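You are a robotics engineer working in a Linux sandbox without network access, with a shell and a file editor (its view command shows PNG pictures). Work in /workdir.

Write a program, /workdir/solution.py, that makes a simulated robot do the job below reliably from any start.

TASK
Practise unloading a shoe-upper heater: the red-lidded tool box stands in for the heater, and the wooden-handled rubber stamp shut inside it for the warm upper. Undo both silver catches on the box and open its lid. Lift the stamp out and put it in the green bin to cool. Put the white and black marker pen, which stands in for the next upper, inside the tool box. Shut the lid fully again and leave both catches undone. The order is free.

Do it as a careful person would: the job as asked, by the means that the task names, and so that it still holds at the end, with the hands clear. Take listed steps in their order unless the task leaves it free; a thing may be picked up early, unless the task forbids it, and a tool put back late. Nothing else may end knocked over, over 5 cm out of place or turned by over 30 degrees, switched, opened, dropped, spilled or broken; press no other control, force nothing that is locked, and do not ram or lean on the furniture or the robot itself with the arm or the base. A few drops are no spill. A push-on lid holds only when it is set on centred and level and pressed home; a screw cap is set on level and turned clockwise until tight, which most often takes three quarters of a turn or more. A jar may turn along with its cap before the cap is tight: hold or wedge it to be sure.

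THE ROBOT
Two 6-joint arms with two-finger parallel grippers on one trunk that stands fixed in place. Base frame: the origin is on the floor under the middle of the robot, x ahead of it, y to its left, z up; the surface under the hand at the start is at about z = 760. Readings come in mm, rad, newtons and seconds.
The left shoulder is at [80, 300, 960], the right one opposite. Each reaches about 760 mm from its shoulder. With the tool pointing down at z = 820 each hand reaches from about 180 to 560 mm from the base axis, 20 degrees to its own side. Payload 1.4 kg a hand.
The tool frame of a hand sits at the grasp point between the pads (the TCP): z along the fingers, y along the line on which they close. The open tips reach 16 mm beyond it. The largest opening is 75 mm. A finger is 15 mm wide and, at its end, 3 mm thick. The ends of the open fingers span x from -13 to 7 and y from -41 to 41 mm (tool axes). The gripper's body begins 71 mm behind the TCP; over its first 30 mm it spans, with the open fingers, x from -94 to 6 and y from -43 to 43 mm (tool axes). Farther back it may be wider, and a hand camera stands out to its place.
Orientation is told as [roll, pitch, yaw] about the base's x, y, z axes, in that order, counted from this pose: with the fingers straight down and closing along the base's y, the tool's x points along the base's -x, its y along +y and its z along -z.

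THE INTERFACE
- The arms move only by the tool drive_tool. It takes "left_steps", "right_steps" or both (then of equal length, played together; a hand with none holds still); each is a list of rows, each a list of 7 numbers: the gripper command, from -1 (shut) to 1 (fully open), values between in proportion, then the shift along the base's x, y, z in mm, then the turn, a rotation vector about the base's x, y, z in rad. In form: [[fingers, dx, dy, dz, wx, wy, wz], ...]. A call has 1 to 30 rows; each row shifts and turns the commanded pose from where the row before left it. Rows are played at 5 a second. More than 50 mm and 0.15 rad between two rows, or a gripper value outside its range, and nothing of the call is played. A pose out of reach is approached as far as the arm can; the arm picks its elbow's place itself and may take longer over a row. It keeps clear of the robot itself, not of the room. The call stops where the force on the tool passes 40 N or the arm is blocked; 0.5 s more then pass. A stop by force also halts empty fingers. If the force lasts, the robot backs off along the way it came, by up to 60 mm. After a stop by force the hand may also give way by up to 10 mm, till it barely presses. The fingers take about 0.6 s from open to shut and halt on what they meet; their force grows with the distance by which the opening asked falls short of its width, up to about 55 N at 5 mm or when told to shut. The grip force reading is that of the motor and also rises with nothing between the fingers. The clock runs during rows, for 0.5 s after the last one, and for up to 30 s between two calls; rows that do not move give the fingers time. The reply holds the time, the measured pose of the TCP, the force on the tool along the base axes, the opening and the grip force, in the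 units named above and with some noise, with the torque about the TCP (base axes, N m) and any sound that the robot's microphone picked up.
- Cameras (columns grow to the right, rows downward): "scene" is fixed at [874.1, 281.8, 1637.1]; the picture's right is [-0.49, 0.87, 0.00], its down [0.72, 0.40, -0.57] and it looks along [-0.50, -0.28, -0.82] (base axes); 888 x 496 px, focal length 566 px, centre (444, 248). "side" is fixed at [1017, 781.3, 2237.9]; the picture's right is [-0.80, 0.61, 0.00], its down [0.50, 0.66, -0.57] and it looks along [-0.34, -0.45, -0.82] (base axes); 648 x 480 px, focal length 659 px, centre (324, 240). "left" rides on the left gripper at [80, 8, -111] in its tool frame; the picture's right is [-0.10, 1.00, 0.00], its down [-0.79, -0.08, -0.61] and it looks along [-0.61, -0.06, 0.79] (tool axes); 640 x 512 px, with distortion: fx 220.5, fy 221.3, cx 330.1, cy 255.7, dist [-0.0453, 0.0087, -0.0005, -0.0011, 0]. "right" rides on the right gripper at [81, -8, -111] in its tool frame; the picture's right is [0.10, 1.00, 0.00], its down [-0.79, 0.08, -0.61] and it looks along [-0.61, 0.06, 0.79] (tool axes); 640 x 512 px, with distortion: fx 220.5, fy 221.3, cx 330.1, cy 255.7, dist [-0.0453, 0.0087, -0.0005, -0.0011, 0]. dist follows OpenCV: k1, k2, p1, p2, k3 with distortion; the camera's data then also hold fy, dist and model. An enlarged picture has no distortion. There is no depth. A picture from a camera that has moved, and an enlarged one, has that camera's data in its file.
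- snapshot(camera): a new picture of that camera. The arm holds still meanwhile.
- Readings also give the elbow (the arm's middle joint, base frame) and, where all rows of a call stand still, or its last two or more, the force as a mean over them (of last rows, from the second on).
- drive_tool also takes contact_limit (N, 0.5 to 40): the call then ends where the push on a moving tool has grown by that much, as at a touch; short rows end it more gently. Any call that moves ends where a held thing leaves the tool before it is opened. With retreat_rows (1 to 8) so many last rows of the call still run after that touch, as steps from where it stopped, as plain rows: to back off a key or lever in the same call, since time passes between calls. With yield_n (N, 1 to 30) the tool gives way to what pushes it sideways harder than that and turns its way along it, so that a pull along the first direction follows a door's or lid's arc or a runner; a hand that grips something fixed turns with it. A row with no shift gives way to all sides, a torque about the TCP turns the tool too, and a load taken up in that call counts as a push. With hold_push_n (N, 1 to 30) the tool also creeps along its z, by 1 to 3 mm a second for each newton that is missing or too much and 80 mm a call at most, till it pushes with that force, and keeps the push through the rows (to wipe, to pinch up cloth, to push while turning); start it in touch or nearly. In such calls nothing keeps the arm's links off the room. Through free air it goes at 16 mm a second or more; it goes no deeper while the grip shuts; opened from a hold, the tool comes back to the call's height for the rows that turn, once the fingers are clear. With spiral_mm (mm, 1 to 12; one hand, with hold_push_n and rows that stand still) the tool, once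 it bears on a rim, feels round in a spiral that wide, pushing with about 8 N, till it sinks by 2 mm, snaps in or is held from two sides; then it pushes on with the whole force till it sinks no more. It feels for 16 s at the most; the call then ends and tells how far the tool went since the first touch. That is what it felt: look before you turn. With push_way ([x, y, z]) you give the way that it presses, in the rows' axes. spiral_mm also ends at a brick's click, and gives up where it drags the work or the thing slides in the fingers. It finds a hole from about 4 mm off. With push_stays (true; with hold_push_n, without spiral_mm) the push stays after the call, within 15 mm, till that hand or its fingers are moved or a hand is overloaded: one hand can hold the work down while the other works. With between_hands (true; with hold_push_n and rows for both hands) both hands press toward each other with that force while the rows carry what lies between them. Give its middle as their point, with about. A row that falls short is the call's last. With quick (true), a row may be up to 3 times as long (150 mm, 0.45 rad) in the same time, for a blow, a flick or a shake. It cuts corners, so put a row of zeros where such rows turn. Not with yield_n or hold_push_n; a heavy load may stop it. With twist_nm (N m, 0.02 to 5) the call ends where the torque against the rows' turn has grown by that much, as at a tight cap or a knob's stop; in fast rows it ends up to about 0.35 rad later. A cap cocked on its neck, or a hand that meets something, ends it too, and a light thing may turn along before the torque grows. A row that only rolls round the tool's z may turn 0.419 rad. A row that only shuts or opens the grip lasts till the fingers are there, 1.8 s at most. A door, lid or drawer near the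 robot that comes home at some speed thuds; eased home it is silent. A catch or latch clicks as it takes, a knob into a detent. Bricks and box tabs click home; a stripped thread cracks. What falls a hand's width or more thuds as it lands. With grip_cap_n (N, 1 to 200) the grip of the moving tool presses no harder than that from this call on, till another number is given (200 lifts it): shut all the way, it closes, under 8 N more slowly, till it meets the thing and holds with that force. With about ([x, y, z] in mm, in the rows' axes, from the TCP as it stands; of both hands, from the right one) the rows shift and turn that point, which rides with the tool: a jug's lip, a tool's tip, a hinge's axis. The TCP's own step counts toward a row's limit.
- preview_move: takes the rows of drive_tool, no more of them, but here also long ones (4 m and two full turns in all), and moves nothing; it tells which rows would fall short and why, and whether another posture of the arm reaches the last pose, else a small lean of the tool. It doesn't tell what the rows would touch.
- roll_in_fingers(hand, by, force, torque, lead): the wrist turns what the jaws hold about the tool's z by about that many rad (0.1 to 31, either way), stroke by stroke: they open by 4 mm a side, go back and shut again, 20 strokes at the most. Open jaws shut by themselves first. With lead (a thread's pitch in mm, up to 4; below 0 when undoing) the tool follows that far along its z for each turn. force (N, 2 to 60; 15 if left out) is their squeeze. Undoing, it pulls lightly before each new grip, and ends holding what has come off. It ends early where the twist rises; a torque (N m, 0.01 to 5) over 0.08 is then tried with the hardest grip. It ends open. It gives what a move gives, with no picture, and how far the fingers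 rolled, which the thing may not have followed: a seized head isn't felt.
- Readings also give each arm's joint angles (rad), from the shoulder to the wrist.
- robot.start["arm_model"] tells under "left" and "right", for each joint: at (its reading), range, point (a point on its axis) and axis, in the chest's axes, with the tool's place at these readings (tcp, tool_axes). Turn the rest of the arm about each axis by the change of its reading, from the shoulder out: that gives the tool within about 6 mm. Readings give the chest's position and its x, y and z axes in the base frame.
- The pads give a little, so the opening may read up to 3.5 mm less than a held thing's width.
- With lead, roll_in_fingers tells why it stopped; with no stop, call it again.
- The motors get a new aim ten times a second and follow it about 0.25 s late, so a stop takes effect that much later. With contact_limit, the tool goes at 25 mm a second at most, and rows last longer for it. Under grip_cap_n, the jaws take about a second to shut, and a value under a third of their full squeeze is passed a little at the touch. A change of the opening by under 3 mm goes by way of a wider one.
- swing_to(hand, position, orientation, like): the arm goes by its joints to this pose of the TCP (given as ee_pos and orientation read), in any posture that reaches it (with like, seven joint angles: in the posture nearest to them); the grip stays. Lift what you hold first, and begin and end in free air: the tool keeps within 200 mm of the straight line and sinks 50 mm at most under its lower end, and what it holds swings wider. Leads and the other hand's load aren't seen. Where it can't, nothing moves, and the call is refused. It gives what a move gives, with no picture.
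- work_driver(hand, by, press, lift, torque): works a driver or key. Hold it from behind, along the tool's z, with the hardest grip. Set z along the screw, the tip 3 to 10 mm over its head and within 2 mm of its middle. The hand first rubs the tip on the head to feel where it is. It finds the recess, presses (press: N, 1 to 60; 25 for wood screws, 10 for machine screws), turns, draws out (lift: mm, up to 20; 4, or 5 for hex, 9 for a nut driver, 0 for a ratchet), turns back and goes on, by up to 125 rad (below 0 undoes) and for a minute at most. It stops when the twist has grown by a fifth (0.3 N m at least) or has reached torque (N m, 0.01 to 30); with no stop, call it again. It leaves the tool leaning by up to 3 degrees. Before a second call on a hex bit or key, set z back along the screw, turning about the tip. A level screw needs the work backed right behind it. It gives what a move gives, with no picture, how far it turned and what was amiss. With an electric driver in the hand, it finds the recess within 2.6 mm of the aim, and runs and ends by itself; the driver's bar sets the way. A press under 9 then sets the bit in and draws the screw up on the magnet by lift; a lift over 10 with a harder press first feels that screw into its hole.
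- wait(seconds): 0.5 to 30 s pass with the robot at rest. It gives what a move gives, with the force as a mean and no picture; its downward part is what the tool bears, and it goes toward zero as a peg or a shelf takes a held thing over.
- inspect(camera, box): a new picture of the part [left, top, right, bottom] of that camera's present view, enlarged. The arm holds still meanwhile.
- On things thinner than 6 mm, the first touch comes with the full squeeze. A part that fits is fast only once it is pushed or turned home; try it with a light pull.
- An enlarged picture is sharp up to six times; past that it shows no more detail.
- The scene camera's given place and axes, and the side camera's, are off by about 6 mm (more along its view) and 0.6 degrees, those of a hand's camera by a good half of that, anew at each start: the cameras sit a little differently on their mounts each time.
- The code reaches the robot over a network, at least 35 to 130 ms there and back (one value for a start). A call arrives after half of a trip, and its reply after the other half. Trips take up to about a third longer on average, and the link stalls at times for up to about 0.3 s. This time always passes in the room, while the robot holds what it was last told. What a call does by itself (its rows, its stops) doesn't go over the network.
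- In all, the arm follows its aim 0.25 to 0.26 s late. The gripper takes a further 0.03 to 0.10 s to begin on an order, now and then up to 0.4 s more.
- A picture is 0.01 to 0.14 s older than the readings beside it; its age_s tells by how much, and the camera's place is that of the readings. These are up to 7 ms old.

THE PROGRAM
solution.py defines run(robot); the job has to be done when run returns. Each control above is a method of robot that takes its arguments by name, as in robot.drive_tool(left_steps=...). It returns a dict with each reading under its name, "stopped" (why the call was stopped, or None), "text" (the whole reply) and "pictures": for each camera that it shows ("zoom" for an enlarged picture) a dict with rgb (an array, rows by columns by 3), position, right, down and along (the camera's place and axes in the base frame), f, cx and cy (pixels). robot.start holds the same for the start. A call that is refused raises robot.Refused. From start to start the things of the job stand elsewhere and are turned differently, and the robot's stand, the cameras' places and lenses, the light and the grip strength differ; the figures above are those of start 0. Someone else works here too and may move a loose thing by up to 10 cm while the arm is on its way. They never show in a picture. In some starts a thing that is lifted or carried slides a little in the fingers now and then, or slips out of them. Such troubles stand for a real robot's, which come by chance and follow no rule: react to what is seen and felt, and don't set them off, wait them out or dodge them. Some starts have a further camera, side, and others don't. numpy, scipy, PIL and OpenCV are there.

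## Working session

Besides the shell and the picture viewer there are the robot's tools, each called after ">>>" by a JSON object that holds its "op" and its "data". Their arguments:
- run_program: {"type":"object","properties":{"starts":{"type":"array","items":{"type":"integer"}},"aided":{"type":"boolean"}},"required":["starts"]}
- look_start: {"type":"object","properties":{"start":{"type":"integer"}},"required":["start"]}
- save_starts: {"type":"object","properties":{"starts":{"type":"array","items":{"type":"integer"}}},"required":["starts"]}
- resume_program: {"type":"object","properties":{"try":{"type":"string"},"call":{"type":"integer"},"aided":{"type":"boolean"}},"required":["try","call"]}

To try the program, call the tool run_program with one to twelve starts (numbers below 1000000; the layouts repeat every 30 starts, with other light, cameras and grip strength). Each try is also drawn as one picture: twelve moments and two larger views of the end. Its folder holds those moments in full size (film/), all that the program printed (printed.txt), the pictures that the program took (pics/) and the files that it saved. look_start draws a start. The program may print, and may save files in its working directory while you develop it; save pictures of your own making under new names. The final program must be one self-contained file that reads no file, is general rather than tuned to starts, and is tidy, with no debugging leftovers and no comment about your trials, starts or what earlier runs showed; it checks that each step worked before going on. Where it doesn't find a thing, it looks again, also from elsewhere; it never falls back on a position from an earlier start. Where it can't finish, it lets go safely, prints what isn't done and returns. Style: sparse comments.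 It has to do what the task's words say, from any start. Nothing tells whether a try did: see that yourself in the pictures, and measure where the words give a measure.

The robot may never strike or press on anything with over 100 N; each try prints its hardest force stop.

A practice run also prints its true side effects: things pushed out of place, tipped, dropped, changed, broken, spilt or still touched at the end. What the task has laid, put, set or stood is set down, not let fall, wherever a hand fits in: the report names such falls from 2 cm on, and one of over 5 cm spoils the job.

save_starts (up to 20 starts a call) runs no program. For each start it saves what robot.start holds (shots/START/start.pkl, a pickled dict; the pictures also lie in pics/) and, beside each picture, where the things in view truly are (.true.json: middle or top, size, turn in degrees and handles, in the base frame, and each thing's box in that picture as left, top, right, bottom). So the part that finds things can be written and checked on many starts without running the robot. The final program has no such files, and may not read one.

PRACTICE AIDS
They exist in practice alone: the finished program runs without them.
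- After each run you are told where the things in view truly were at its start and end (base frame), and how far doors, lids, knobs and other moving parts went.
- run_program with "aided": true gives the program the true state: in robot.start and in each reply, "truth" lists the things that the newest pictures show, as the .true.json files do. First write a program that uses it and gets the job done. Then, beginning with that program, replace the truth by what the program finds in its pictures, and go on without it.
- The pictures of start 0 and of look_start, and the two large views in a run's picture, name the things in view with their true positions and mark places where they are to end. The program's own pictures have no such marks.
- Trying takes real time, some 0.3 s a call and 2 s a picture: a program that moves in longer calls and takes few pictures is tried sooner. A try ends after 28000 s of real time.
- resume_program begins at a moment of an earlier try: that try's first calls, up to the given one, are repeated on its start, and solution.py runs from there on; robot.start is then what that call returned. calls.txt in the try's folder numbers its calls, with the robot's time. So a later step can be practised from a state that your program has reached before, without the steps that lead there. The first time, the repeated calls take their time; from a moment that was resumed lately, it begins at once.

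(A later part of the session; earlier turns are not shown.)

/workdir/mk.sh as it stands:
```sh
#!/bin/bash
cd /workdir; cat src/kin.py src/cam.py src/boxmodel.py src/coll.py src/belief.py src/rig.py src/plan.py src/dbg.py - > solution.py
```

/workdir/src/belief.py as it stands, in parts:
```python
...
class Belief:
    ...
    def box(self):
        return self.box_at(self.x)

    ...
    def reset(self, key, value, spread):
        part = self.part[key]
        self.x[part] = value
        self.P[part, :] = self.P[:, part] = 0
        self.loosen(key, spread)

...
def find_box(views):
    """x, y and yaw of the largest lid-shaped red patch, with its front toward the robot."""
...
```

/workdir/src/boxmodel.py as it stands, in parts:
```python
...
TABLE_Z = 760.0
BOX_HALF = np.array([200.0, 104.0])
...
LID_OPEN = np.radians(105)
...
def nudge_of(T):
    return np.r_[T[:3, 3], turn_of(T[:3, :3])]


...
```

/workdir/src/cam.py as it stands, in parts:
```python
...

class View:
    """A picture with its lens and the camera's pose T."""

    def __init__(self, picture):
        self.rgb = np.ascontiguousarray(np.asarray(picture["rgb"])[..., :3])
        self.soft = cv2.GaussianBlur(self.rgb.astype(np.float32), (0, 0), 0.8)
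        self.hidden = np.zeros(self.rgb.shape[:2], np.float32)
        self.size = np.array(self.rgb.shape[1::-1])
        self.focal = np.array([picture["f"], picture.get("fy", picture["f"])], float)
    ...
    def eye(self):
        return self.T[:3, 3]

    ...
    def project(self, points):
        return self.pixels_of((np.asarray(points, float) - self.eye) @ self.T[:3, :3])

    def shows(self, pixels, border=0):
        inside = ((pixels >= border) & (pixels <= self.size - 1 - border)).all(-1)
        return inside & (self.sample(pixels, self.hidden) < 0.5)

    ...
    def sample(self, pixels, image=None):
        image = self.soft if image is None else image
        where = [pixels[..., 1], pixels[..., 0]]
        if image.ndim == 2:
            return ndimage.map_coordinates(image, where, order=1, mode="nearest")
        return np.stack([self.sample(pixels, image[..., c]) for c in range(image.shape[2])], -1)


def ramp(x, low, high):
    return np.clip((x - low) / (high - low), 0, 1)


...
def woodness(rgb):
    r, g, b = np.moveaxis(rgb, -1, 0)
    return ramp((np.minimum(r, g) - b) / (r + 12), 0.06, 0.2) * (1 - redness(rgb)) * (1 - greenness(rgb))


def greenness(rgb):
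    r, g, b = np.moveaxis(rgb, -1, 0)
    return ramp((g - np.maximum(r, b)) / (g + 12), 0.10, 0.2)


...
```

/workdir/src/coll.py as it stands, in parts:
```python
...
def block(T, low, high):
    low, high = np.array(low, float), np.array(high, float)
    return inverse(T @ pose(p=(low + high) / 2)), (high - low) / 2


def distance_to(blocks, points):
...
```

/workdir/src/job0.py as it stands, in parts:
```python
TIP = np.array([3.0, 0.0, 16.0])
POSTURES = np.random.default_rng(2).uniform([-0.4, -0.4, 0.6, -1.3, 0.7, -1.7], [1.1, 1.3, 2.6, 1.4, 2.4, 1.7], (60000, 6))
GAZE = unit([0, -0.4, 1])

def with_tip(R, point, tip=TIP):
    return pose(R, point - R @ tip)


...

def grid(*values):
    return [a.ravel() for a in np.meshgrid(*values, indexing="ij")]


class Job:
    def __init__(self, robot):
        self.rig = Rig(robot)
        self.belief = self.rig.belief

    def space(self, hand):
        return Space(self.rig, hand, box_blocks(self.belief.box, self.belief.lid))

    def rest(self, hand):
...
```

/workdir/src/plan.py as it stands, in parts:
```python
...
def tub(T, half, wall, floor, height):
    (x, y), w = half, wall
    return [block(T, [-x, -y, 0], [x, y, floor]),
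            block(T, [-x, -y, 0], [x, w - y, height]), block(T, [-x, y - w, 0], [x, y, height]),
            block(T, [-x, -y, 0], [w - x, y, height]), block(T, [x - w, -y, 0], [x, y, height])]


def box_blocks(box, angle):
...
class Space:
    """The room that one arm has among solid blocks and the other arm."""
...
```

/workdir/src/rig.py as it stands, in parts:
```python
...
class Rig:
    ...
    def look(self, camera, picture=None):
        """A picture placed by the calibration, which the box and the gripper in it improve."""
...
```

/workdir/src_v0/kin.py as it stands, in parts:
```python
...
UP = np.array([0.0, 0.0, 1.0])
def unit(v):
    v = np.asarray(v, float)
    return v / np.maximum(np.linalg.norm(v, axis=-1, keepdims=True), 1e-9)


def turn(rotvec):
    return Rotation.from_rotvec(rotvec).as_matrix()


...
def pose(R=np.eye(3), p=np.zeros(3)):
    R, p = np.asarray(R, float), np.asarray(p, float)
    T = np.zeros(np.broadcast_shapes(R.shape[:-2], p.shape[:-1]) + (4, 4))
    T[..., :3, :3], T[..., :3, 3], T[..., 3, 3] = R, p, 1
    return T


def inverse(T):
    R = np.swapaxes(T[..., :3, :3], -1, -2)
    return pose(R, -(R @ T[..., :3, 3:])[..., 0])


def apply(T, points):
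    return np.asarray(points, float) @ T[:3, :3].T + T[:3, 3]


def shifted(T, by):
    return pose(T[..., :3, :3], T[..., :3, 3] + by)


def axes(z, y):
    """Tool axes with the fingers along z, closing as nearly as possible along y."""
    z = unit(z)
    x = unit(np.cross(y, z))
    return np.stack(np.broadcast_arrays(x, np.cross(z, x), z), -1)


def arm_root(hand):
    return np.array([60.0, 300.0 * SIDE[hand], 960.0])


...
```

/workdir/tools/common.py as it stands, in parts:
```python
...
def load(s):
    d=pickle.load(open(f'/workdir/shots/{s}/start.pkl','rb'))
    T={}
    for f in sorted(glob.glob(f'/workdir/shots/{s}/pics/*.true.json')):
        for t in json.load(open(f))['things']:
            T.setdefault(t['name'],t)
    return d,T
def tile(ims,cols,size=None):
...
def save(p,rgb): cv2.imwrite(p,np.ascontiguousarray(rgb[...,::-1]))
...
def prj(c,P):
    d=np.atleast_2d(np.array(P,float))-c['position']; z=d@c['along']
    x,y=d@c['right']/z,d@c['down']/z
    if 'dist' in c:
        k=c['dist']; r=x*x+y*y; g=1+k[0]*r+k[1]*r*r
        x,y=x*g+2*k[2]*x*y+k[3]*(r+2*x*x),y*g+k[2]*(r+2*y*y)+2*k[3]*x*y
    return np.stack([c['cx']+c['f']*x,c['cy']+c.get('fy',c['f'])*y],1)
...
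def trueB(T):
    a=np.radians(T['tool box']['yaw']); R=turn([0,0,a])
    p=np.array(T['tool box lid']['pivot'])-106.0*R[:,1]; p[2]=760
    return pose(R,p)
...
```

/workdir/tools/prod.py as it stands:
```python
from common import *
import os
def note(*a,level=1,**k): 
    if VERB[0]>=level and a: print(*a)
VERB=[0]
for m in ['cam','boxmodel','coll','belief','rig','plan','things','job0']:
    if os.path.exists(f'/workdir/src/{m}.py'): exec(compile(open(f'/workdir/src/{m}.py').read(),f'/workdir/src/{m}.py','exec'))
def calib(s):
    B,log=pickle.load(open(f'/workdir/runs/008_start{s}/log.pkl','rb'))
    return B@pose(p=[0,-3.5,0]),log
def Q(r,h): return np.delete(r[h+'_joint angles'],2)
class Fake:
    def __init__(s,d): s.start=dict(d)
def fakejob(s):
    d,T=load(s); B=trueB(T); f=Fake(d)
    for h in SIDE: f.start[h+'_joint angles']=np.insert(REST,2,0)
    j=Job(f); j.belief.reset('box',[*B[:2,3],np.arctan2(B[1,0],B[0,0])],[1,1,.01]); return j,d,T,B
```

>>> {"op": "resume_program", "data": {"try": "015_start0", "call": 69, "aided": true}}

```text
start 0: the program ran to its end; ended at 104 s after 25 calls; force stops 0; side effects: none; picture: runs/016_start0/film.png
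truly, at the start (base frame, mm): left tool box catch middle [574.0, 220.0, 880.0], turned to 0.1 degrees (shut 0.0, open 80.0); right tool box catch middle [416.0, 62.0, 880.0], turned to 0.1 degrees (shut 0.0, open 80.0); tool box lid middle [575.0, 62.0, 927.0], turned to -0.0 degrees (shut 0.0, open 105.0); rubber stamp middle [541.0, 25.0, 803.0], turned -135.0 degrees; counting bin middle [359.0, -173.0, 795.0], turned -143.0 degrees; marker pen middle [551.0, -180.0, 769.0], turned -131.0 degrees; tool box middle [575.0, 62.0, 821.0], turned -135.0 degrees; ink pad middle [438.0, -368.0, 768.0], turned -135.0 degrees; battery fan speed dial middle [582.0, -469.0, 807.0], turned to 0.0 degrees (shut 0.0, open 120.0); paper packing slip middle [161.0, -210.0, 760.0], its own corners [[173.0, -120.0, 761.0], [72.0, -228.0, 760.0], [148.0, -300.0, 760.0], [249.0, -192.0, 761.0]], 100% lying open; battery fan middle [576.0, -539.0, 959.0], turned 175.0 degrees; battery fan vanes middle [579.0, -497.0, 1025.0], turned to 0.0 degrees (shut 0.0, open 180.0); reject bin middle [732.0, -414.0, 805.0], turned -135.0 degrees; rusty small nut middle [728.0, -438.0, 769.0], turned -90.0 degrees; small washer middle [778.0, -273.0, 765.0], turned -106.0 degrees; small washer middle [788.0, -302.0, 765.0], turned -113.0 degrees
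truly, at the end (base frame, mm): left tool box catch middle [557.0, 236.0, 854.0], turned to 80.0 degrees (shut 0.0, open 80.0); right tool box catch middle [400.0, 76.0, 854.0], turned to 80.0 degrees (shut 0.0, open 80.0); tool box lid middle [694.0, -56.0, 978.0], turned to 105.0 degrees (shut 0.0, open 105.0); rubber stamp middle [535.0, 31.0, 803.0], turned -134.0 degrees; counting bin middle [372.0, -180.0, 795.0], turned -143.0 degrees; marker pen middle [551.0, -180.0, 769.0], turned -131.0 degrees; tool box middle [568.0, 68.0, 821.0], turned -134.0 degrees; ink pad middle [438.0, -368.0, 768.0], turned -135.0 degrees; battery fan speed dial middle [582.0, -469.0, 807.0], turned to 0.0 degrees (shut 0.0, open 120.0); battery fan middle [576.0, -539.0, 959.0], turned 175.0 degrees; reject bin middle [732.0, -414.0, 805.0], turned -135.0 degrees; battery fan vanes middle [579.0, -497.0, 1025.0], turned to 0.0 degrees (shut 0.0, open 180.0); rusty small nut middle [728.0, -438.0, 769.0], turned -90.0 degrees; small washer middle [778.0, -273.0, 765.0], turned -106.0 degrees; small washer middle [788.0, -302.0, 765.0], turned -113.0 degrees; small washer middle [791.0, -253.0, 766.0], turned -81.0 degrees
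truly, parts that move: left tool box catch turns from 0 (shut) to 80 (open) degrees: 0.1 at the start, 0.1 to 80 on the way, 80 at the end; right tool box catch turns from 0 (shut) to 80 (open) degrees: 0.1 at the start, 0 to 80 on the way, 80 at the end; tool box lid turns from 0 (shut) to 105 (open) degrees: -0 at the start, -0 to 105 on the way, 105 at the end; battery fan speed dial turns from 0 (shut) to 120 (open) degrees: 0 at the start, 0 to 0 on the way, 0 at the end; battery fan vanes turns from 0 (shut) to 180 (open) degrees: 0 at the start, 0 to 0 on the way, 0 at the end
```

```bash
cd /workdir/tools; cat > shape.py <<'E'
from prod import *
out,T=pickle.load(open('/workdir/runs/016_start0/z.pkl','rb')); B=trueB(T); ims=[]
def cub(l,h): 
    V=np.array([[x,y,z] for x in (l[0],h[0]) for y in (l[1],h[1]) for z in (l[2],h[2])],float)
    return [V[[i,j]] for i in range(8) for j in range(i) if bin(i^j).count('1')==1]
for k,(z,C,Bb) in enumerate(out):
    v=View(z); v.T=B@inverse(Bb)@C; im=v.rgb.copy()
    t=T[['rubber stamp']*3+['counting bin']*2+['marker pen']][k] if 0 else T[(['rubber stamp']*3+['counting bin']*2+['marker pen'])[k]]
    F=pose(turn([0,0,np.radians(t['yaw'])]),t['centre']); s=np.array(t['size'])/2
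    for e in cub(-s,s): cv2.polylines(im,[np.int32(v.project(apply(F,e))*16)],False,(0,255,255),1,cv2.LINE_AA,4)
    for ax,c in ((0,(255,0,0)),(1,(0,0,255))): cv2.circle(im,tuple(np.int32(v.project(apply(F,np.eye(3)[ax]*s)))),3,c,-1)
    ims.append(im)
print(T['rubber stamp'])
save('/workdir/v/a.png',tile(ims,3,(600,480)))
E
python shape.py
```

```text
{'name': 'rubber stamp', 'centre': [535.0, 31.0, 803.0], 'size': [62.0, 32.0, 78.0], 'yaw': -134.0, 'tilt': 0, 'foot_top_z': [764.0, 842.0], 'handles': [[535.0, 31.0, 825.0]]}
```

View /workdir/v/a.png

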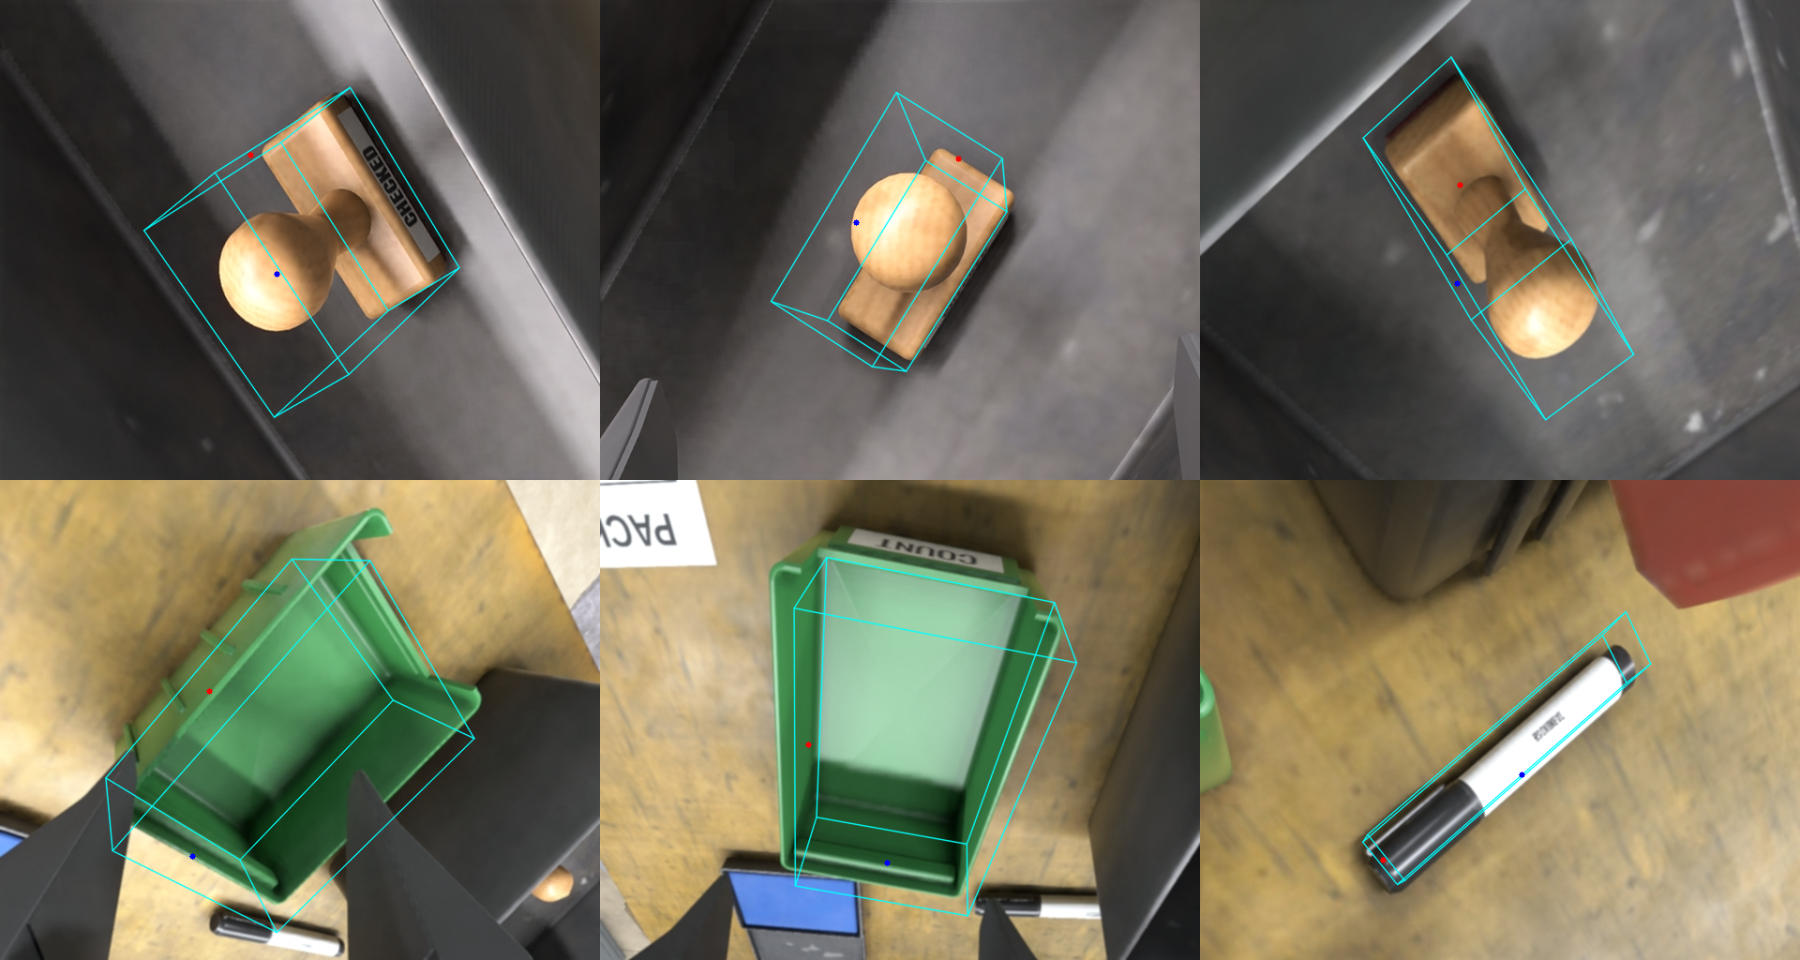

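```bash
cd /workdir; cat > src/things.py <<'E'
def against_surroundings(channel, cell):
    usual = cv2.medianBlur(np.uint8(channel), int(35 / cell) * 2 + 1)
    return (channel + 8) / (usual + 8.0)


def pen_white(rgb, cell, on_bench):
    return ramp(against_surroundings(rgb[..., 2], cell), 1.3, 1.9) * ramp(np.ptp(rgb, axis=-1) / (rgb.max(-1) + 1), 0.36, 0.2)


def pen_black(rgb, cell, on_bench):
    return np.maximum(ramp(against_surroundings(rgb[..., 0], cell), 0.85, 0.55), 0.5 * ~on_bench)


def stamp_wood(rgb, cell, on_bench):
    wood = woodness(rgb)
    hue = (rgb[..., 1] - rgb[..., 2]) / np.maximum(rgb[..., 0] - rgb[..., 2], 1)
    bench = on_bench & (wood > 0.9)
    usual = np.median(hue[bench]) if bench.mean() > 0.2 else 0.66
    return wood * np.where(on_bench, ramp(usual - hue, 0.06, 0.14), 1)


def bin_green(rgb, cell, on_bench):
    return greenness(rgb)


def cuboid(low, high):
    return np.array(grid(*zip(low, high)), float).T


def turned_part(profile, axis):
    a = np.arange(12) * np.pi / 6
    return np.roll(np.vstack([np.c_[np.full(12, at), r * np.cos(a), r * np.sin(a)] for at, r in profile]), axis, 1)


def grid(*values):
    return [a.ravel() for a in np.meshgrid(*values, indexing="ij")]


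# parts: convex pieces by colour; rests: the poses in which it can lie; balls: its bulk.
Shape = namedtuple("Shape", "name parts rests size balls")
PEN = Shape(
    "marker pen",
    {pen_white: [turned_part([(-60, 8.3), (21, 8.3)], 0)], pen_black: [turned_part([(24, 9), (66, 9)], 0)]},
    [pose(p=[0, 0, 9])], 70, np.array([[x, 0, 0, 9] for x in range(-60, 61, 15)], float))
STAMP = Shape(
    "stamp",
    {stamp_wood: [cuboid([-30, -15.5, -35], [30, 15.5, -17]), turned_part([(-17, 8), (0, 6.5)], 2),
                  turned_part([(0, 6.5), (17, 14), (24, 15), (32, 12.5), (38.5, 4)], 2)]},
    [pose(p=[0, 0, 39]), pose(turn([np.pi / 2, 0, 0]), [0, 0, 16]), pose(turn([0, 1.95, 0]), [0, 0, 23])], 50,
    np.array([[x, y, -29, 10] for x in (-22, 0, 22) for y in (-7, 7)] + [[0, 0, -5, 9], [0, 0, 23, 16]], float))
BIN = Shape(
    "green bin",
    {bin_green: [cuboid([-51, -73, -35], [51, 71, -3]), cuboid([-54, 66, -20], [54, 74, 35]),
                 cuboid([-54, -72, -20], [-49, 74, 35]), cuboid([49, -72, -20], [54, 74, 35])]},
    [pose(p=[0, 0, 35])], 100, None)


def first_hit(blocks, eye, rays):
    """How far each ray runs before it meets a block."""
    nearest = np.full(rays.shape[:-1], np.inf)
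    for into, half in blocks:
        start, way = apply(into, eye), rays @ into[:3, :3].T + 1e-9
        t0, t1 = (-half - start) / way, (half - start) / way
        enter, leave = np.minimum(t0, t1).max(-1), np.maximum(t0, t1).min(-1)
        nearest = np.where((enter < leave) & (enter > 0), np.minimum(nearest, enter), nearest)
    return nearest


def evidence_for(shape, view, points, cell, blocks):
    """For each colour of a shape, from -1 to 1, whether a grid of points shows it; 0 where they are hidden."""
    pixels = view.project(points)
    hit = first_hit(blocks, view.eye, unit(points - view.eye))
    shown = view.shows(pixels, 1) & (hit > np.linalg.norm(points - view.eye, axis=-1))
    on_bench = ndimage.binary_dilation(np.isinf(hit), iterations=int(6 / cell))
    rgb = view.sample(pixels)
    return [np.float32((2 * colour(rgb, cell, on_bench) - 1) * shown) for colour in shape.parts], shown


def silhouette(pieces, size):
    mask = np.zeros((size, size), np.uint8)
    for pixels in pieces:
        cv2.fillConvexPoly(mask, cv2.convexHull(np.int32((pixels + size // 2) * 16)), 1, cv2.LINE_8, 4)
    return mask


def fringe(mask, cell):
    away = cv2.distanceTransform(1 - mask, cv2.DIST_L2, 3) * cell
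    return (away > 3.5) & (away < 14)


class Patch:
    """The part of a view round a point, straightened and to scale."""

    def __init__(self, shape, view, point, blocks):
        self.shape, self.cell, self.size = shape, shape.size / 55, 181
        self.into = inverse(pose(axes(point - view.eye, view.T[:3, 1]), view.eye))
        distance = np.linalg.norm(point - view.eye)
        self.focal = distance / self.cell
        u, v = np.meshgrid(*[np.arange(self.size) - self.size // 2] * 2)
        rays = unit(np.stack([u, v, np.full(u.shape, self.focal)], -1)) @ self.into[:3, :3]
        depth = np.minimum(distance, (TABLE_Z + 10 - view.eye[2]) / np.minimum(rays[..., 2:], -1e-3))
        self.evidence, self.shown = evidence_for(shape, view, view.eye + rays * depth, self.cell, blocks)
        self.weight = min(1.0, 300 / distance)

    def masks(self, T):
        local = [[apply(self.into @ T, piece) for piece in pieces] for pieces in self.shape.parts.values()]
        return [silhouette([p[:, :2] / p[:, 2:] * self.focal for p in pieces], self.size) for pieces in local]

    def score(self, T):
        return self.weight * sum(cv2.mean(e, mask)[0] * cv2.countNonZero(mask) for e, mask in zip(self.evidence, self.masks(T)))

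    def tally(self, T):
        """For each colour: the area that shows it as expected, the area that shows or spills over, the whole area."""
        return self.weight * np.array([
            [(e[mask > 0] >= 0).sum() - (~self.shown[mask > 0]).sum(),
             self.shown[mask > 0].sum() + (e[fringe(mask, self.cell)] > 0).sum(), mask.sum()]
            for e, mask in zip(self.evidence, self.masks(T))])


def resting(place, rest):
    return pose(turn([0, 0, place[2]]), [place[0], place[1], TABLE_Z]) @ rest


def likely_places(shape, views, blocks, middle, reach):
    """Peaks of the match between the views, laid flat on the bench, and the shape from above."""
    cell = shape.size / 20
    x, y = np.meshgrid(*[np.arange(m - reach - shape.size, m + reach + shape.size, cell) for m in middle[:2]])
    points = np.stack([x, y, np.full(x.shape, TABLE_Z + min(rest[2, 3] for rest in shape.rests))], -1)
    evidence = sum(np.array(evidence_for(shape, view, points, cell, blocks)[0]).clip(0) for view in views)
    yaws, scores = np.radians(np.arange(0, 360, 10)), []
    for yaw in yaws:
        T = resting([0, 0, yaw], shape.rests[0])
        masks = [silhouette([apply(T, piece)[:, :2] / cell for piece in pieces], 53) for pieces in shape.parts.values()]
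        scores.append(sum(cv2.filter2D(e, -1, np.float32(mask - 0.6 * fringe(mask, cell))) for e, mask in zip(evidence, masks)))
    best = np.max(scores, 0) * (np.hypot(x - middle[0], y - middle[1]) < reach)
    peaks = np.argwhere((best == ndimage.maximum_filter(best, 25)) & (best > 0.3 * best.max()) & (best > 0))
    peaks = sorted(map(tuple, peaks), key=lambda peak: -best[peak])[:5]
    return [np.array([x[peak], y[peak], yaws[np.argmax([score[peak] for score in scores])]]) for peak in peaks]


def climb(score, place, steps, size):
    best = score(place)
    ways = np.array([[1, 0, 0], [0, 1, 0], [0.7, 0.7, 0], [0.7, -0.7, 0], [0, 0, 1.5 / size]])
    for step in steps:
        for _ in range(8):
            tries = place + step * np.vstack([ways, -ways])
            scores = [score(p) for p in tries]
            if max(scores) <= best:
                break
            best, place = max(scores), tries[np.argmax(scores)]
    return best, place


def find(shape, views, blocks, middle, reach):
    """The pose of a thing at rest within reach of a point, or None."""
    best = (0.0, None)
    for guess in likely_places(shape, views, blocks, middle, reach):
        floor = 4.0 * (distance_to(blocks, np.r_[guess[:2], TABLE_Z + 2]) < 0) * UP
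        patches = [Patch(shape, view, resting(guess, shape.rests[-1])[:3, 3] + floor, blocks) for view in views]
        fits = []
        for rest in shape.rests:
            def score(place):
                T = shifted(resting(place, rest), floor)
                return sum(patch.score(T) for patch in patches)

            yaws = [0.0] if len(shape.parts) > 1 else np.arange(8) * np.pi / 4
            _, place = max((climb(score, guess + [0, 0, yaw], (9, 4), shape.size) for yaw in yaws), key=lambda fit: fit[0])
            value, place = climb(score, place, (2, 0.7), shape.size)
            fits.append((value * (1.0 if rest is shape.rests[0] else 0.93), shifted(resting(place, rest), floor)))
        value, T = max(fits, key=lambda fit: fit[0])
        right, shown, whole = sum(patch.tally(T) for patch in patches).T
        match, share = ((right + 0.03 * whole) / (shown + 0.06 * whole)).min(), right.sum() / whole.sum()
        note(f"   {shape.name} {T[:3, 3]} match {match:.2f} share {share:.2f}", [int(fit[0]) for fit in fits], level=2)
        if match > 0.5 and share > 0.15 and match * share ** 0.3 > best[0]:
            best = (match * share ** 0.3, T)
    return best[1]
E
python - <<'E'
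s=open('/workdir/src/job0.py').read()
a=s.index('def grid'); b=s.index('class Job')
open('/workdir/src/job0.py','w').write(s[:a]+s[b:])
s=open('/workdir/src/kin.py').read()
open('/workdir/src/kin.py','w').write('from collections import namedtuple\n\nimport cv2\nimport numpy as np\nfrom scipy import ndimage\nfrom scipy.sparse import csgraph\n'+s.split('\n',1)[1])
s=open('/workdir/src/cam.py').read()
open('/workdir/src/cam.py','w').write(s[s.index('class View'):])
E
sed -i 's#src/plan.py#src/plan.py src/things.py#' mk.sh
cd tools; cat > find_test.py <<'E'
from prod import *
import time
def err(F,t,sym):
    if F is None: return '      none     '
    a=(np.degrees(np.arctan2(F[1,0],F[0,0]))-t['yaw']+sym/2)%sym-sym/2
    return f"{np.linalg.norm(F[:2,3]-t['centre'][:2]):5.1f}mm {a:6.1f}d"
cams=sys.argv[1].split(',')
for s in eval(sys.argv[2]):
    d,T=load(s); d['pictures']={k:v for k,v in d['pictures'].items() if k in cams+['left','right']}
    j=Job(Fake(d)); rig=j.rig; b=j.belief; VERB[0]=0
    pl=find_box([View(d['pictures'][c]) for c in cams])
    if pl is None: print(s,'NO BOX'); continue
    b.reset('box',pl,[15,15,.06]); vs=[rig.look(c,d['pictures'][c]) for c in cams]
    e=nudge_of(inverse(trueB(T))@b.box); VERB[0]=int(sys.argv[3]) if len(sys.argv)>3 else 0
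    t=time.time(); bl=box_blocks(b.box,0)
    N=find(BIN,vs,bl,b.box[:3,3],600); P=find(PEN,vs,bl,b.box[:3,3],600)
    print(s,[v.fitted for v in vs],f'box {np.linalg.norm(e[:2]):.0f} {np.degrees(e[5]):.1f} bin',err(N,T['counting bin'],360),'pen',err(P,T['marker pen'],360),f'{time.time()-t:.1f}s')
E
python find_test.py scene 'range(0,20)' > /tmp/a.txt & python find_test.py scene 'range(20,40)' > /tmp/b.txt; wait; cat /tmp/a.txt /tmp/b.txt
```

```text
0 [np.True_] box 8 -0.1 bin   9.3mm  179.6d pen   5.8mm   -1.5d 1.4s
1 [np.True_] box 3 0.1 bin   6.3mm    0.4d pen   3.8mm   -2.0d 1.4s
2 [np.True_] box 8 -0.3 bin  12.0mm   -1.7d pen  11.0mm    1.7d 1.3s
3 [np.True_] box 14 0.2 bin  15.7mm    1.0d pen  12.6mm    7.7d 1.4s
4 [np.True_] box 11 0.1 bin  10.2mm    0.9d pen       none      1.3s
5 [np.True_] box 8 0.7 bin  14.8mm    0.8d pen  10.0mm    3.3d 1.3s
6 [np.True_] box 34 -0.5 bin  53.3mm  100.6d pen       none      1.7s
7 [np.True_] box 3 0.3 bin   4.5mm -179.4d pen   3.0mm    1.5d 1.3s
8 [np.True_] box 5 -0.3 bin   5.1mm   -1.3d pen       none      1.4s
9 [np.True_] box 8 0.2 bin  30.5mm  179.2d pen  11.6mm   -1.0d 1.4s
10 [np.True_] box 4 0.1 bin  12.2mm  179.7d pen   6.6mm   -5.5d 1.3s
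11 [np.True_] box 13 0.5 bin  20.1mm -177.1d pen       none      1.3s
12 [np.True_] box 12 -0.1 bin  16.5mm    0.4d pen  14.4mm    0.0d 1.4s
13 [np.True_] box 13 -0.1 bin  16.1mm    1.8d pen  14.7mm    1.5d 1.9s
14 [np.True_] box 7 -0.1 bin  12.1mm   -1.0d pen   4.4mm    8.5d 1.3s
15 [np.True_] box 12 0.3 bin   8.3mm   -0.3d pen       none      1.3s
16 [np.True_] box 7 -1.0 bin   6.4mm  178.6d pen       none      1.3s
17 [np.True_] box 8 -0.3 bin   4.6mm -180.0d pen       none      1.3s
18 [np.True_] box 3 0.4 bin   7.0mm   -2.1d pen   6.4mm   -6.9d 1.3s
19 [np.True_] box 5 0.5 bin   4.4mm    0.3d pen   3.7mm    0.1d 1.3s
20 [np.True_] box 18 0.6 bin  26.0mm    5.0d pen  20.4mm   14.6d 1.4s
21 [np.True_] box 2 -0.0 bin   6.2mm    2.6d pen   4.4mm    2.9d 1.3s
22 [np.True_] box 2 0.3 bin   7.8mm   -0.3d pen   7.1mm   -2.9d 1.3s
23 [np.True_] box 3 -0.1 bin   4.8mm    0.0d pen   3.8mm    9.9d 1.4s
24 [np.True_] box 9 0.4 bin  18.5mm    1.3d pen       none      1.4s
25 [np.True_] box 13 0.2 bin  19.5mm  179.3d pen       none      1.8s
26 [np.True_] box 11 0.6 bin  18.2mm   -1.3d pen       none      1.3s
27 [np.True_] box 11 -0.2 bin  16.6mm    0.4d pen   9.1mm   -5.0d 1.3s
28 [np.True_] box 9 0.4 bin  16.6mm    0.8d pen       none      1.3s
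29 [np.True_] box 2 0.4 bin   6.1mm   -0.0d pen   3.7mm    1.4d 1.3s
30 [np.True_] box 1 -0.0 bin   5.4mm   -0.1d pen   2.4mm    0.1d 1.3s
31 [np.True_] box 18 -0.1 bin  17.9mm   -0.1d pen       none      1.3s
32 [np.True_] box 4 0.1 bin   3.7mm    0.7d pen   4.7mm    0.1d 1.3s
33 [np.True_] box 8 0.9 bin  14.5mm    0.6d pen       none      1.4s
34 [np.True_] box 5 -0.3 bin   6.0mm    1.7d pen   4.4mm    0.5d 1.4s
35 [np.True_] box 3 0.1 bin   7.2mm   -0.0d pen  41.4mm  129.5d 1.4s
36 [np.True_] box 17 0.8 bin  23.2mm    1.3d pen       none      1.4s
37 [np.True_] box 6 -0.3 bin   0.9mm    0.3d pen       none      1.2s
38 [np.True_] box 10 -0.5 bin  15.7mm    0.4d pen  10.9mm    0.0d 1.3s
39 [np.True_] box 12 -0.1 bin  15.1mm   -2.0d pen       none      1.3s
```

```bash
cd /workdir/tools; python - <<'E'
from common import *
ims=[]
for s in (3,4,6,8,11,14,15,16,17,20,23,24,25,26,28,31,33,35,36,37,39):
    d,T=load(s); c=d['pictures']['scene']; P=np.array(T['marker pen']['centre']); p=prj(c,P)[0]; w=int(130*c['f']/((P-c['position'])@c['along']))
    im=cv2.resize(cv2.getRectSubPix(np.ascontiguousarray(c['rgb']),(2*w,2*w),tuple(map(float,p))),(240,240),interpolation=cv2.INTER_CUBIC); cv2.putText(im,str(s),(4,18),0,.6,(255,255,0),2); ims.append(im)
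save('/workdir/v/a.png',tile(ims,7))
E
python find_test.py scene '[31,33,35,37,25,28]' 2 | grep -E 'pen' | grep -v 'match 0.[01]'
```

```text
   marker pen [ 234.19 -198.88  769.  ] match 0.25 share 0.49 [-19]
   marker pen [ 271.9  -180.47  769.  ] match 0.26 share 0.54 [14]
31 [np.True_] box 18 -0.1 bin  17.9mm   -0.1d pen       none      1.3s
   marker pen [ 643.77 -398.52  769.  ] match 0.29 share 0.50 [-12]
33 [np.True_] box 8 0.9 bin  14.5mm    0.6d pen       none      1.3s
   marker pen [ 422.64 -283.1   769.  ] match 0.54 share 0.40 [121]
   marker pen [ 240.01 -184.27  769.  ] match 0.24 share 0.39 [-80]
   marker pen [178.85 429.99 769.  ] match 0.30 share 0.27 [76]
35 [np.True_] box 3 0.1 bin   7.2mm   -0.0d pen  41.4mm  129.5d 1.3s
   marker pen [331.93 153.31 769.  ] match 0.32 share 0.27 [77]
   marker pen [248.64 130.52 769.  ] match 0.47 share 0.26 [87]
   marker pen [ 237.85 -177.87  769.  ] match 0.24 share 0.38 [-80]
   marker pen [ 661.25 -428.47  769.  ] match 0.22 share 0.47 [-31]
   marker pen [ 709.05 -383.67  769.  ] match 0.20 share 0.40 [-84]
37 [np.True_] box 6 -0.3 bin   0.9mm    0.3d pen       none      1.3s
   marker pen [ 488.32 -262.89  769.  ] match 0.44 share 0.35 [32]
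   marker pen [ 218.4  -235.71  769.  ] match 0.49 share 0.67 [77]
   marker pen [ 249.62 -167.39  769.  ] match 0.22 share 0.37 [-42]
25 [np.True_] box 13 0.2 bin  19.5mm  179.3d pen       none      1.8s
   marker pen [ 608.43 -311.67  769.  ] match 0.48 share 0.57 [139]
   marker pen [ 642.73 -466.17  769.  ] match 0.27 share 0.46 [-31]
28 [np.True_] box 9 0.4 bin  16.6mm    0.8d pen       none      1.3s
```

View /workdir/v/a.png

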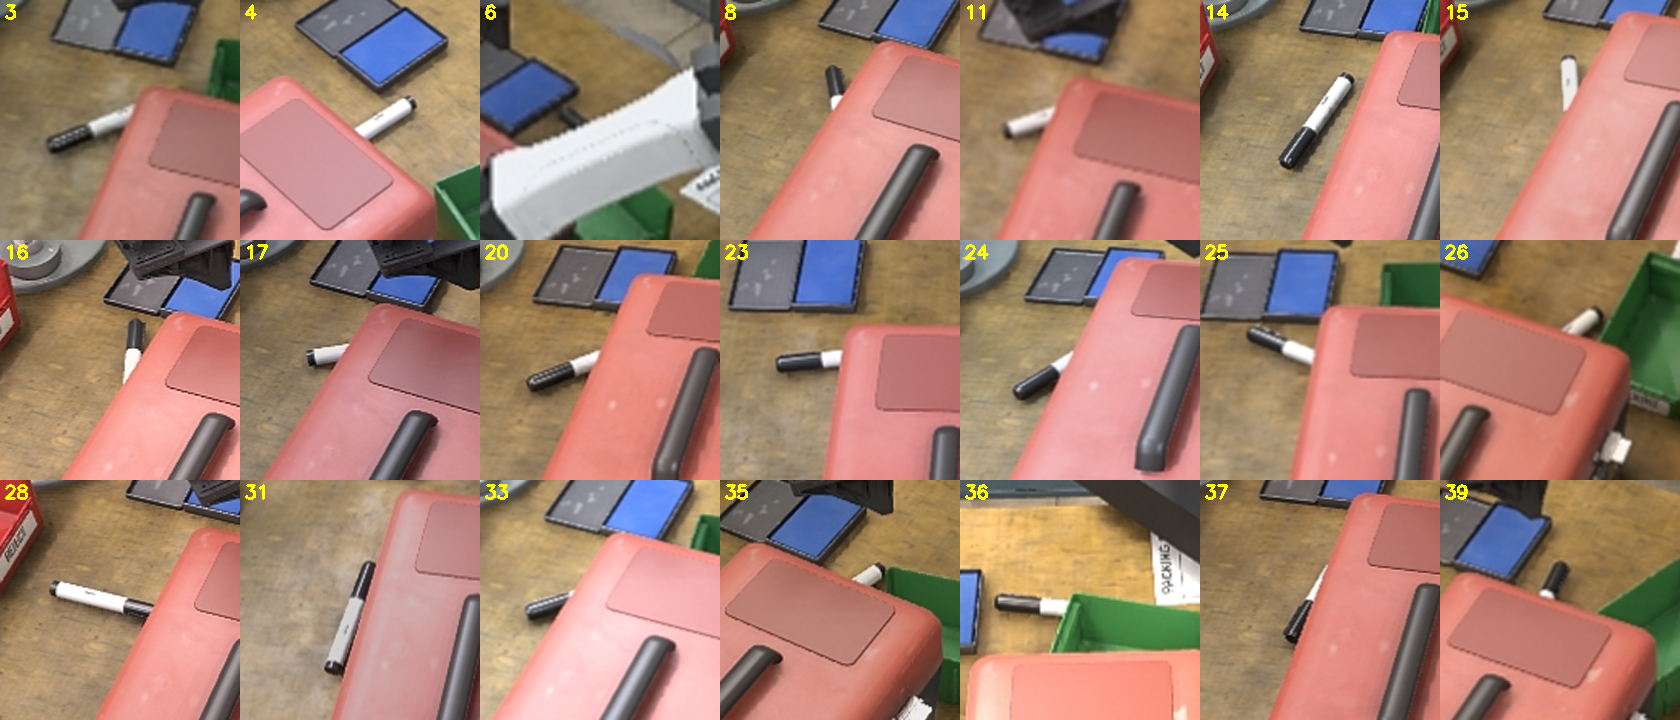

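```bash
cd /workdir; python - <<'E'
s=open('/workdir/src/things.py').read()
a=s.index('def against_surroundings'); b=s.index('def stamp_wood')
s=s[:a]+'''def against_flanks(channel, cell, operation):
    """A channel over what is left of it once narrow light or dark stripes are wiped out."""
    disc = cv2.getStructuringElement(cv2.MORPH_ELLIPSE, (int(18 / cell) * 2 + 1,) * 2)
    return (channel + 8) / (cv2.morphologyEx(channel, operation, disc) + 8)


def pen_white(rgb, cell, on_bench):
    pale = ramp(np.ptp(rgb, axis=-1) / (rgb.max(-1) + 1), 0.36, 0.2)
    return pale * ramp(against_flanks(rgb[..., 2], cell, cv2.MORPH_OPEN), 1.3, 1.9) * ramp(rgb.max(-1), 70, 100)


def pen_black(rgb, cell, on_bench):
    return np.maximum(ramp(against_flanks(rgb[..., 0], cell, cv2.MORPH_CLOSE), 0.85, 0.55), 0.5 * ~on_bench)


'''+s[b:]
open('/workdir/src/things.py','w').write(s)
E
cat > src/grasps.py <<'E'
TIP = np.array([3.0, 0.0, 16.0])
KNOB = np.array([0.0, 0.0, 23.0])
KNOB_IN_TOOL = np.array([-7.0, 0.0, 1.0])


def with_tip(R, point, tip=TIP):
    return pose(R, point - R @ tip)


def euler(order, *degrees):
    angles = np.stack(np.broadcast_arrays(*degrees), -1)
    return Rotation.from_euler(order, angles.reshape(-1, 3), degrees=True).as_matrix().reshape(angles.shape + (3,))


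def leaning(tilt, heading, roll=0.0):
    """Tool axes tilted from straight down toward a heading (from +y toward -x), the camera behind unless rolled."""
    return euler("ZXZ", heading, tilt, roll) @ axes(-UP, [-1, 0, 0])


def pen_grasps(T):
    """Tool poses on a lying pen, their cost, and the pen's pose in the tool once the jaws have turned it square."""
    along, pitch, lean, flip, skew = grid([-45, -22, 0, 22, 45], np.arange(-50, 51, 10), np.arange(-25, 26, 5),
                                          [0, 180], np.arange(-30, 31, 10))
    R = euler("XYZ", lean, pitch, flip) @ axes(-UP, [0, 1, 0])
    lowest = (R @ cuboid([-4, -11, 16], [6, 11, 16]).T)[:, 2].min(1)
    hold = pose(R, np.outer(along, [1, 0, 0]) - R[..., 2] * ((8 + lowest) / R[:, 2, 2])[:, None])
    swivel = with_tip(euler("ZXZ", skew, 0, 0), 0, np.zeros(3))
    spot = pose(p=np.outer(along, [1, 0, 0]))
    cost = (along / 40) ** 2 + (pitch / 60) ** 2 + (lean / 13) ** 2 + (skew / 20) ** 2
    return T @ spot @ swivel @ inverse(spot) @ hold, cost, inverse(hold), list(zip(along, pitch, flip))


def stamp_grasps(T):
    tilt, heading, roll = grid(np.arange(0, 56, 5), np.arange(0, 360, 10), np.arange(-180, 180, 30))
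    R = leaning(tilt, heading, roll)
    knob = apply(T, KNOB)
    grasps = with_tip(R, knob + UP * 3 * (knob[2] < TABLE_Z + 40), KNOB_IN_TOOL)
    return grasps, (tilt / 45) ** 2 + (R[:, 2, 1] / 0.5) ** 2, inverse(grasps) @ T, list(zip(tilt, roll))


def pen_places(box, in_tool):
    x, y, yaw, lean = grid(np.arange(-140, 161, 20), np.arange(-60, 61, 20), np.arange(0, 360, 15), [-30, -15, 0, 15, 30])
    upright = turn([np.arctan2(in_tool[1, 2], in_tool[1, 1]) * -1, 0, 0])
    if (upright @ in_tool[2, :3])[2] > 0:
        upright = turn([np.pi, 0, 0]) @ upright
    places = pose(euler("ZXZ", yaw, lean, 0) @ upright, np.c_[x, y, 14 + np.abs(lean) / 6])
    ends = np.abs(places[:, :2, 3]) + 68 * np.abs(places[:, :2, 0])
    keep = (ends < BOX_HALF - 20).all(1)
    return box @ places[keep] @ inverse(in_tool), (lean[keep] / 30) ** 2


def stamp_places(bin_pose, in_tool, T):
    x, y, yaw = grid([-8, 0, 8], [-24, -12, 0, 12, 24], np.arange(0, 360, 6))
    height = -min((piece @ T[2, :3]).min() for piece in STAMP.parts[stamp_wood]) + 4 * T[2, 2]
    places = pose(euler("ZXZ", yaw, 0, 0) @ T[:3, :3], apply(bin_pose, np.c_[x, y, 0 * x + height - 31]))
    return places @ inverse(in_tool), (x / 10) ** 2 + (y / 25) ** 2


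def way_up(T, heights, slant):
    """Poses on the way up from T, straight up at slant 0 and along the fingers at 1."""
    way = UP - slant * (T[..., :3, 2] * [1, 1, 0]) / np.maximum(-T[..., 2:3, 2], 0.6)
    return np.stack([shifted(T, height * way) for height in heights], -3)
E
python - <<'E'
s=open('/workdir/src/job0.py').read()
a=s.index('def with_tip'); b=s.index('class Job')
open('/workdir/src/job0.py','w').write((s[:a]+s[b:]).replace('TIP = np.array([3.0, 0.0, 16.0])\n',''))
E
sed -i 's#src/things.py#src/things.py src/grasps.py#' mk.sh; sed -i "s/'things',/'things','grasps',/" tools/prod.py
cd tools; cat > feas3.py <<'E'
from prod import *
import time
def frame(t,z=760): return pose(turn([0,0,np.radians(t['yaw'])]),[*t['centre'][:2],z])
for s in eval(sys.argv[1]):
    j,d,T,B=fakejob(s); Bi=inverse(B)
    P=frame(T['marker pen'],769); N=frame(T['counting bin'])
    G,c,I,kind=pen_grasps(P); print(s,apply(Bi,arm_root('right'))[:2].round())
    for stamp in (0,1):
      sp=Space(j.rig,'right',box_blocks(B,LID_OPEN)+tub(N,[55,75],4,4,70)+[block(B,[18,-17,0],[82,17,28]),block(B,[34,-17,0],[66,17,83])]*stamp); sp.opening=32
      for al in (-22,0,22):
        out=''
        for a in np.arange(-50,51,10):
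            k=kind.index((al,a,0)); M,pc=pen_places(B,I[k]); sp.load=np.c_[apply(I[k],PEN.balls[:,:3]),PEN.balls[:,3]]
            cc=min(sp.best(way_up(M,[8,60,130],sl),pc,2,10)[1] for sl in (0,1))
            out+=f'{cc:5.1f}'
        print('  stamp',stamp,f'{al:3d}',out)
E
python feas3.py '[0,20,4]' > /tmp/a.txt & python feas3.py '[27,10,17]'; wait; cat /tmp/a.txt
```

```text
27 [ 350. -505.]
  stamp 0 -22   0.8  0.7  1.0  1.2  1.3  0.8  0.4  0.2  0.9  1.4  inf
  stamp 0   0   0.8  0.8  1.0  1.2  1.2  0.6  0.3  0.5  0.6  1.4  inf
  stamp 0  22   0.8  0.6  1.0  1.2  1.2  0.7  0.6  0.6  0.6  1.4  inf
  stamp 1 -22   1.0  1.2  2.5  inf  inf  inf  inf  inf  inf  inf  inf
  stamp 1   0   1.0  inf  3.5  inf  2.7  inf  inf  inf  inf  inf  inf
  stamp 1  22   1.7  inf  inf  inf  2.9  inf  inf  inf  inf  inf  inf
10 [670. -60.]
  stamp 0 -22   1.4  inf  inf  inf  inf  inf  1.4  1.6  2.2  inf  inf
  stamp 0   0   1.0  inf  inf  inf  inf  inf  1.7  inf  inf  inf  inf
  stamp 0  22   1.2  inf  inf  inf  inf  inf  inf  inf  inf  inf  inf
  stamp 1 -22   inf  inf  inf  inf  inf  inf  inf  inf  inf  inf  inf
  stamp 1   0   inf  inf  inf  inf  inf  inf  inf  inf  inf  inf  inf
  stamp 1  22   inf  inf  inf  inf  inf  inf  inf  inf  inf  inf  inf
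17 [ 569. -161.]
  stamp 0 -22   0.8  0.1  0.6  0.6  1.0  0.8  0.7  0.9  1.4  inf  inf
  stamp 0   0   0.8  0.1  0.5  0.7  0.9  1.3  1.2  1.7  2.4  inf  inf
  stamp 0  22   0.8  0.1  0.5  0.8  0.9  1.3  inf  inf  inf  inf  inf
  stamp 1 -22   1.1  1.2  1.9  inf  1.1  inf  1.7  inf  inf  inf  inf
  stamp 1   0   1.0  1.2  1.9  inf  inf  inf  inf  inf  inf  inf  inf
  stamp 1  22   0.8  1.2  1.6  inf  inf  inf  inf  inf  inf  inf  inf
0 [ 619. -110.]
  stamp 0 -22   0.8  0.9  2.2  1.9  1.4  1.5  0.9  0.9  1.8  inf  inf
  stamp 0   0   0.8  0.9  1.9  1.9  inf  inf  1.3  inf  inf  inf  inf
  stamp 0  22   0.8  0.9  2.2  2.0  inf  inf  inf  inf  inf  inf  inf
  stamp 1 -22   inf  inf  inf  inf  2.1  inf  1.7  inf  inf  inf  inf
  stamp 1   0   inf  inf  inf  inf  inf  inf  inf  inf  inf  inf  inf
  stamp 1  22   inf  inf  inf  inf  inf  inf  inf  inf  inf  inf  inf
20 [ 720. -110.]
  stamp 0 -22   inf  inf  inf  inf  inf  inf  inf  inf  inf  inf  inf
  stamp 0   0   inf  inf  inf  inf  inf  inf  inf  inf  inf  inf  inf
  stamp 0  22   inf  inf  inf  inf  inf  inf  inf  inf  inf  inf  inf
  stamp 1 -22   inf  inf  inf  inf  inf  inf  inf  inf  inf  inf  inf
  stamp 1   0   inf  inf  inf  inf  inf  inf  inf  inf  inf  inf  inf
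  stamp 1  22   inf  inf  inf  inf  inf  inf  inf  inf  inf  inf  inf
4 [ 400. -555.]
  stamp 0 -22   inf  inf  inf  inf  inf  inf  inf  inf  inf  inf  inf
  stamp 0   0   inf  inf  inf  inf  inf  inf  inf  inf  inf  inf  inf
  stamp 0  22   inf  inf  inf  inf  inf  inf  inf  inf  inf  inf  inf
  stamp 1 -22   inf  inf  inf  inf  inf  inf  inf  inf  inf  inf  inf
  stamp 1   0   inf  inf  inf  inf  inf  inf  inf  inf  inf  inf  inf
  stamp 1  22   inf  inf  inf  inf  inf  inf  inf  inf  inf  inf  inf
```

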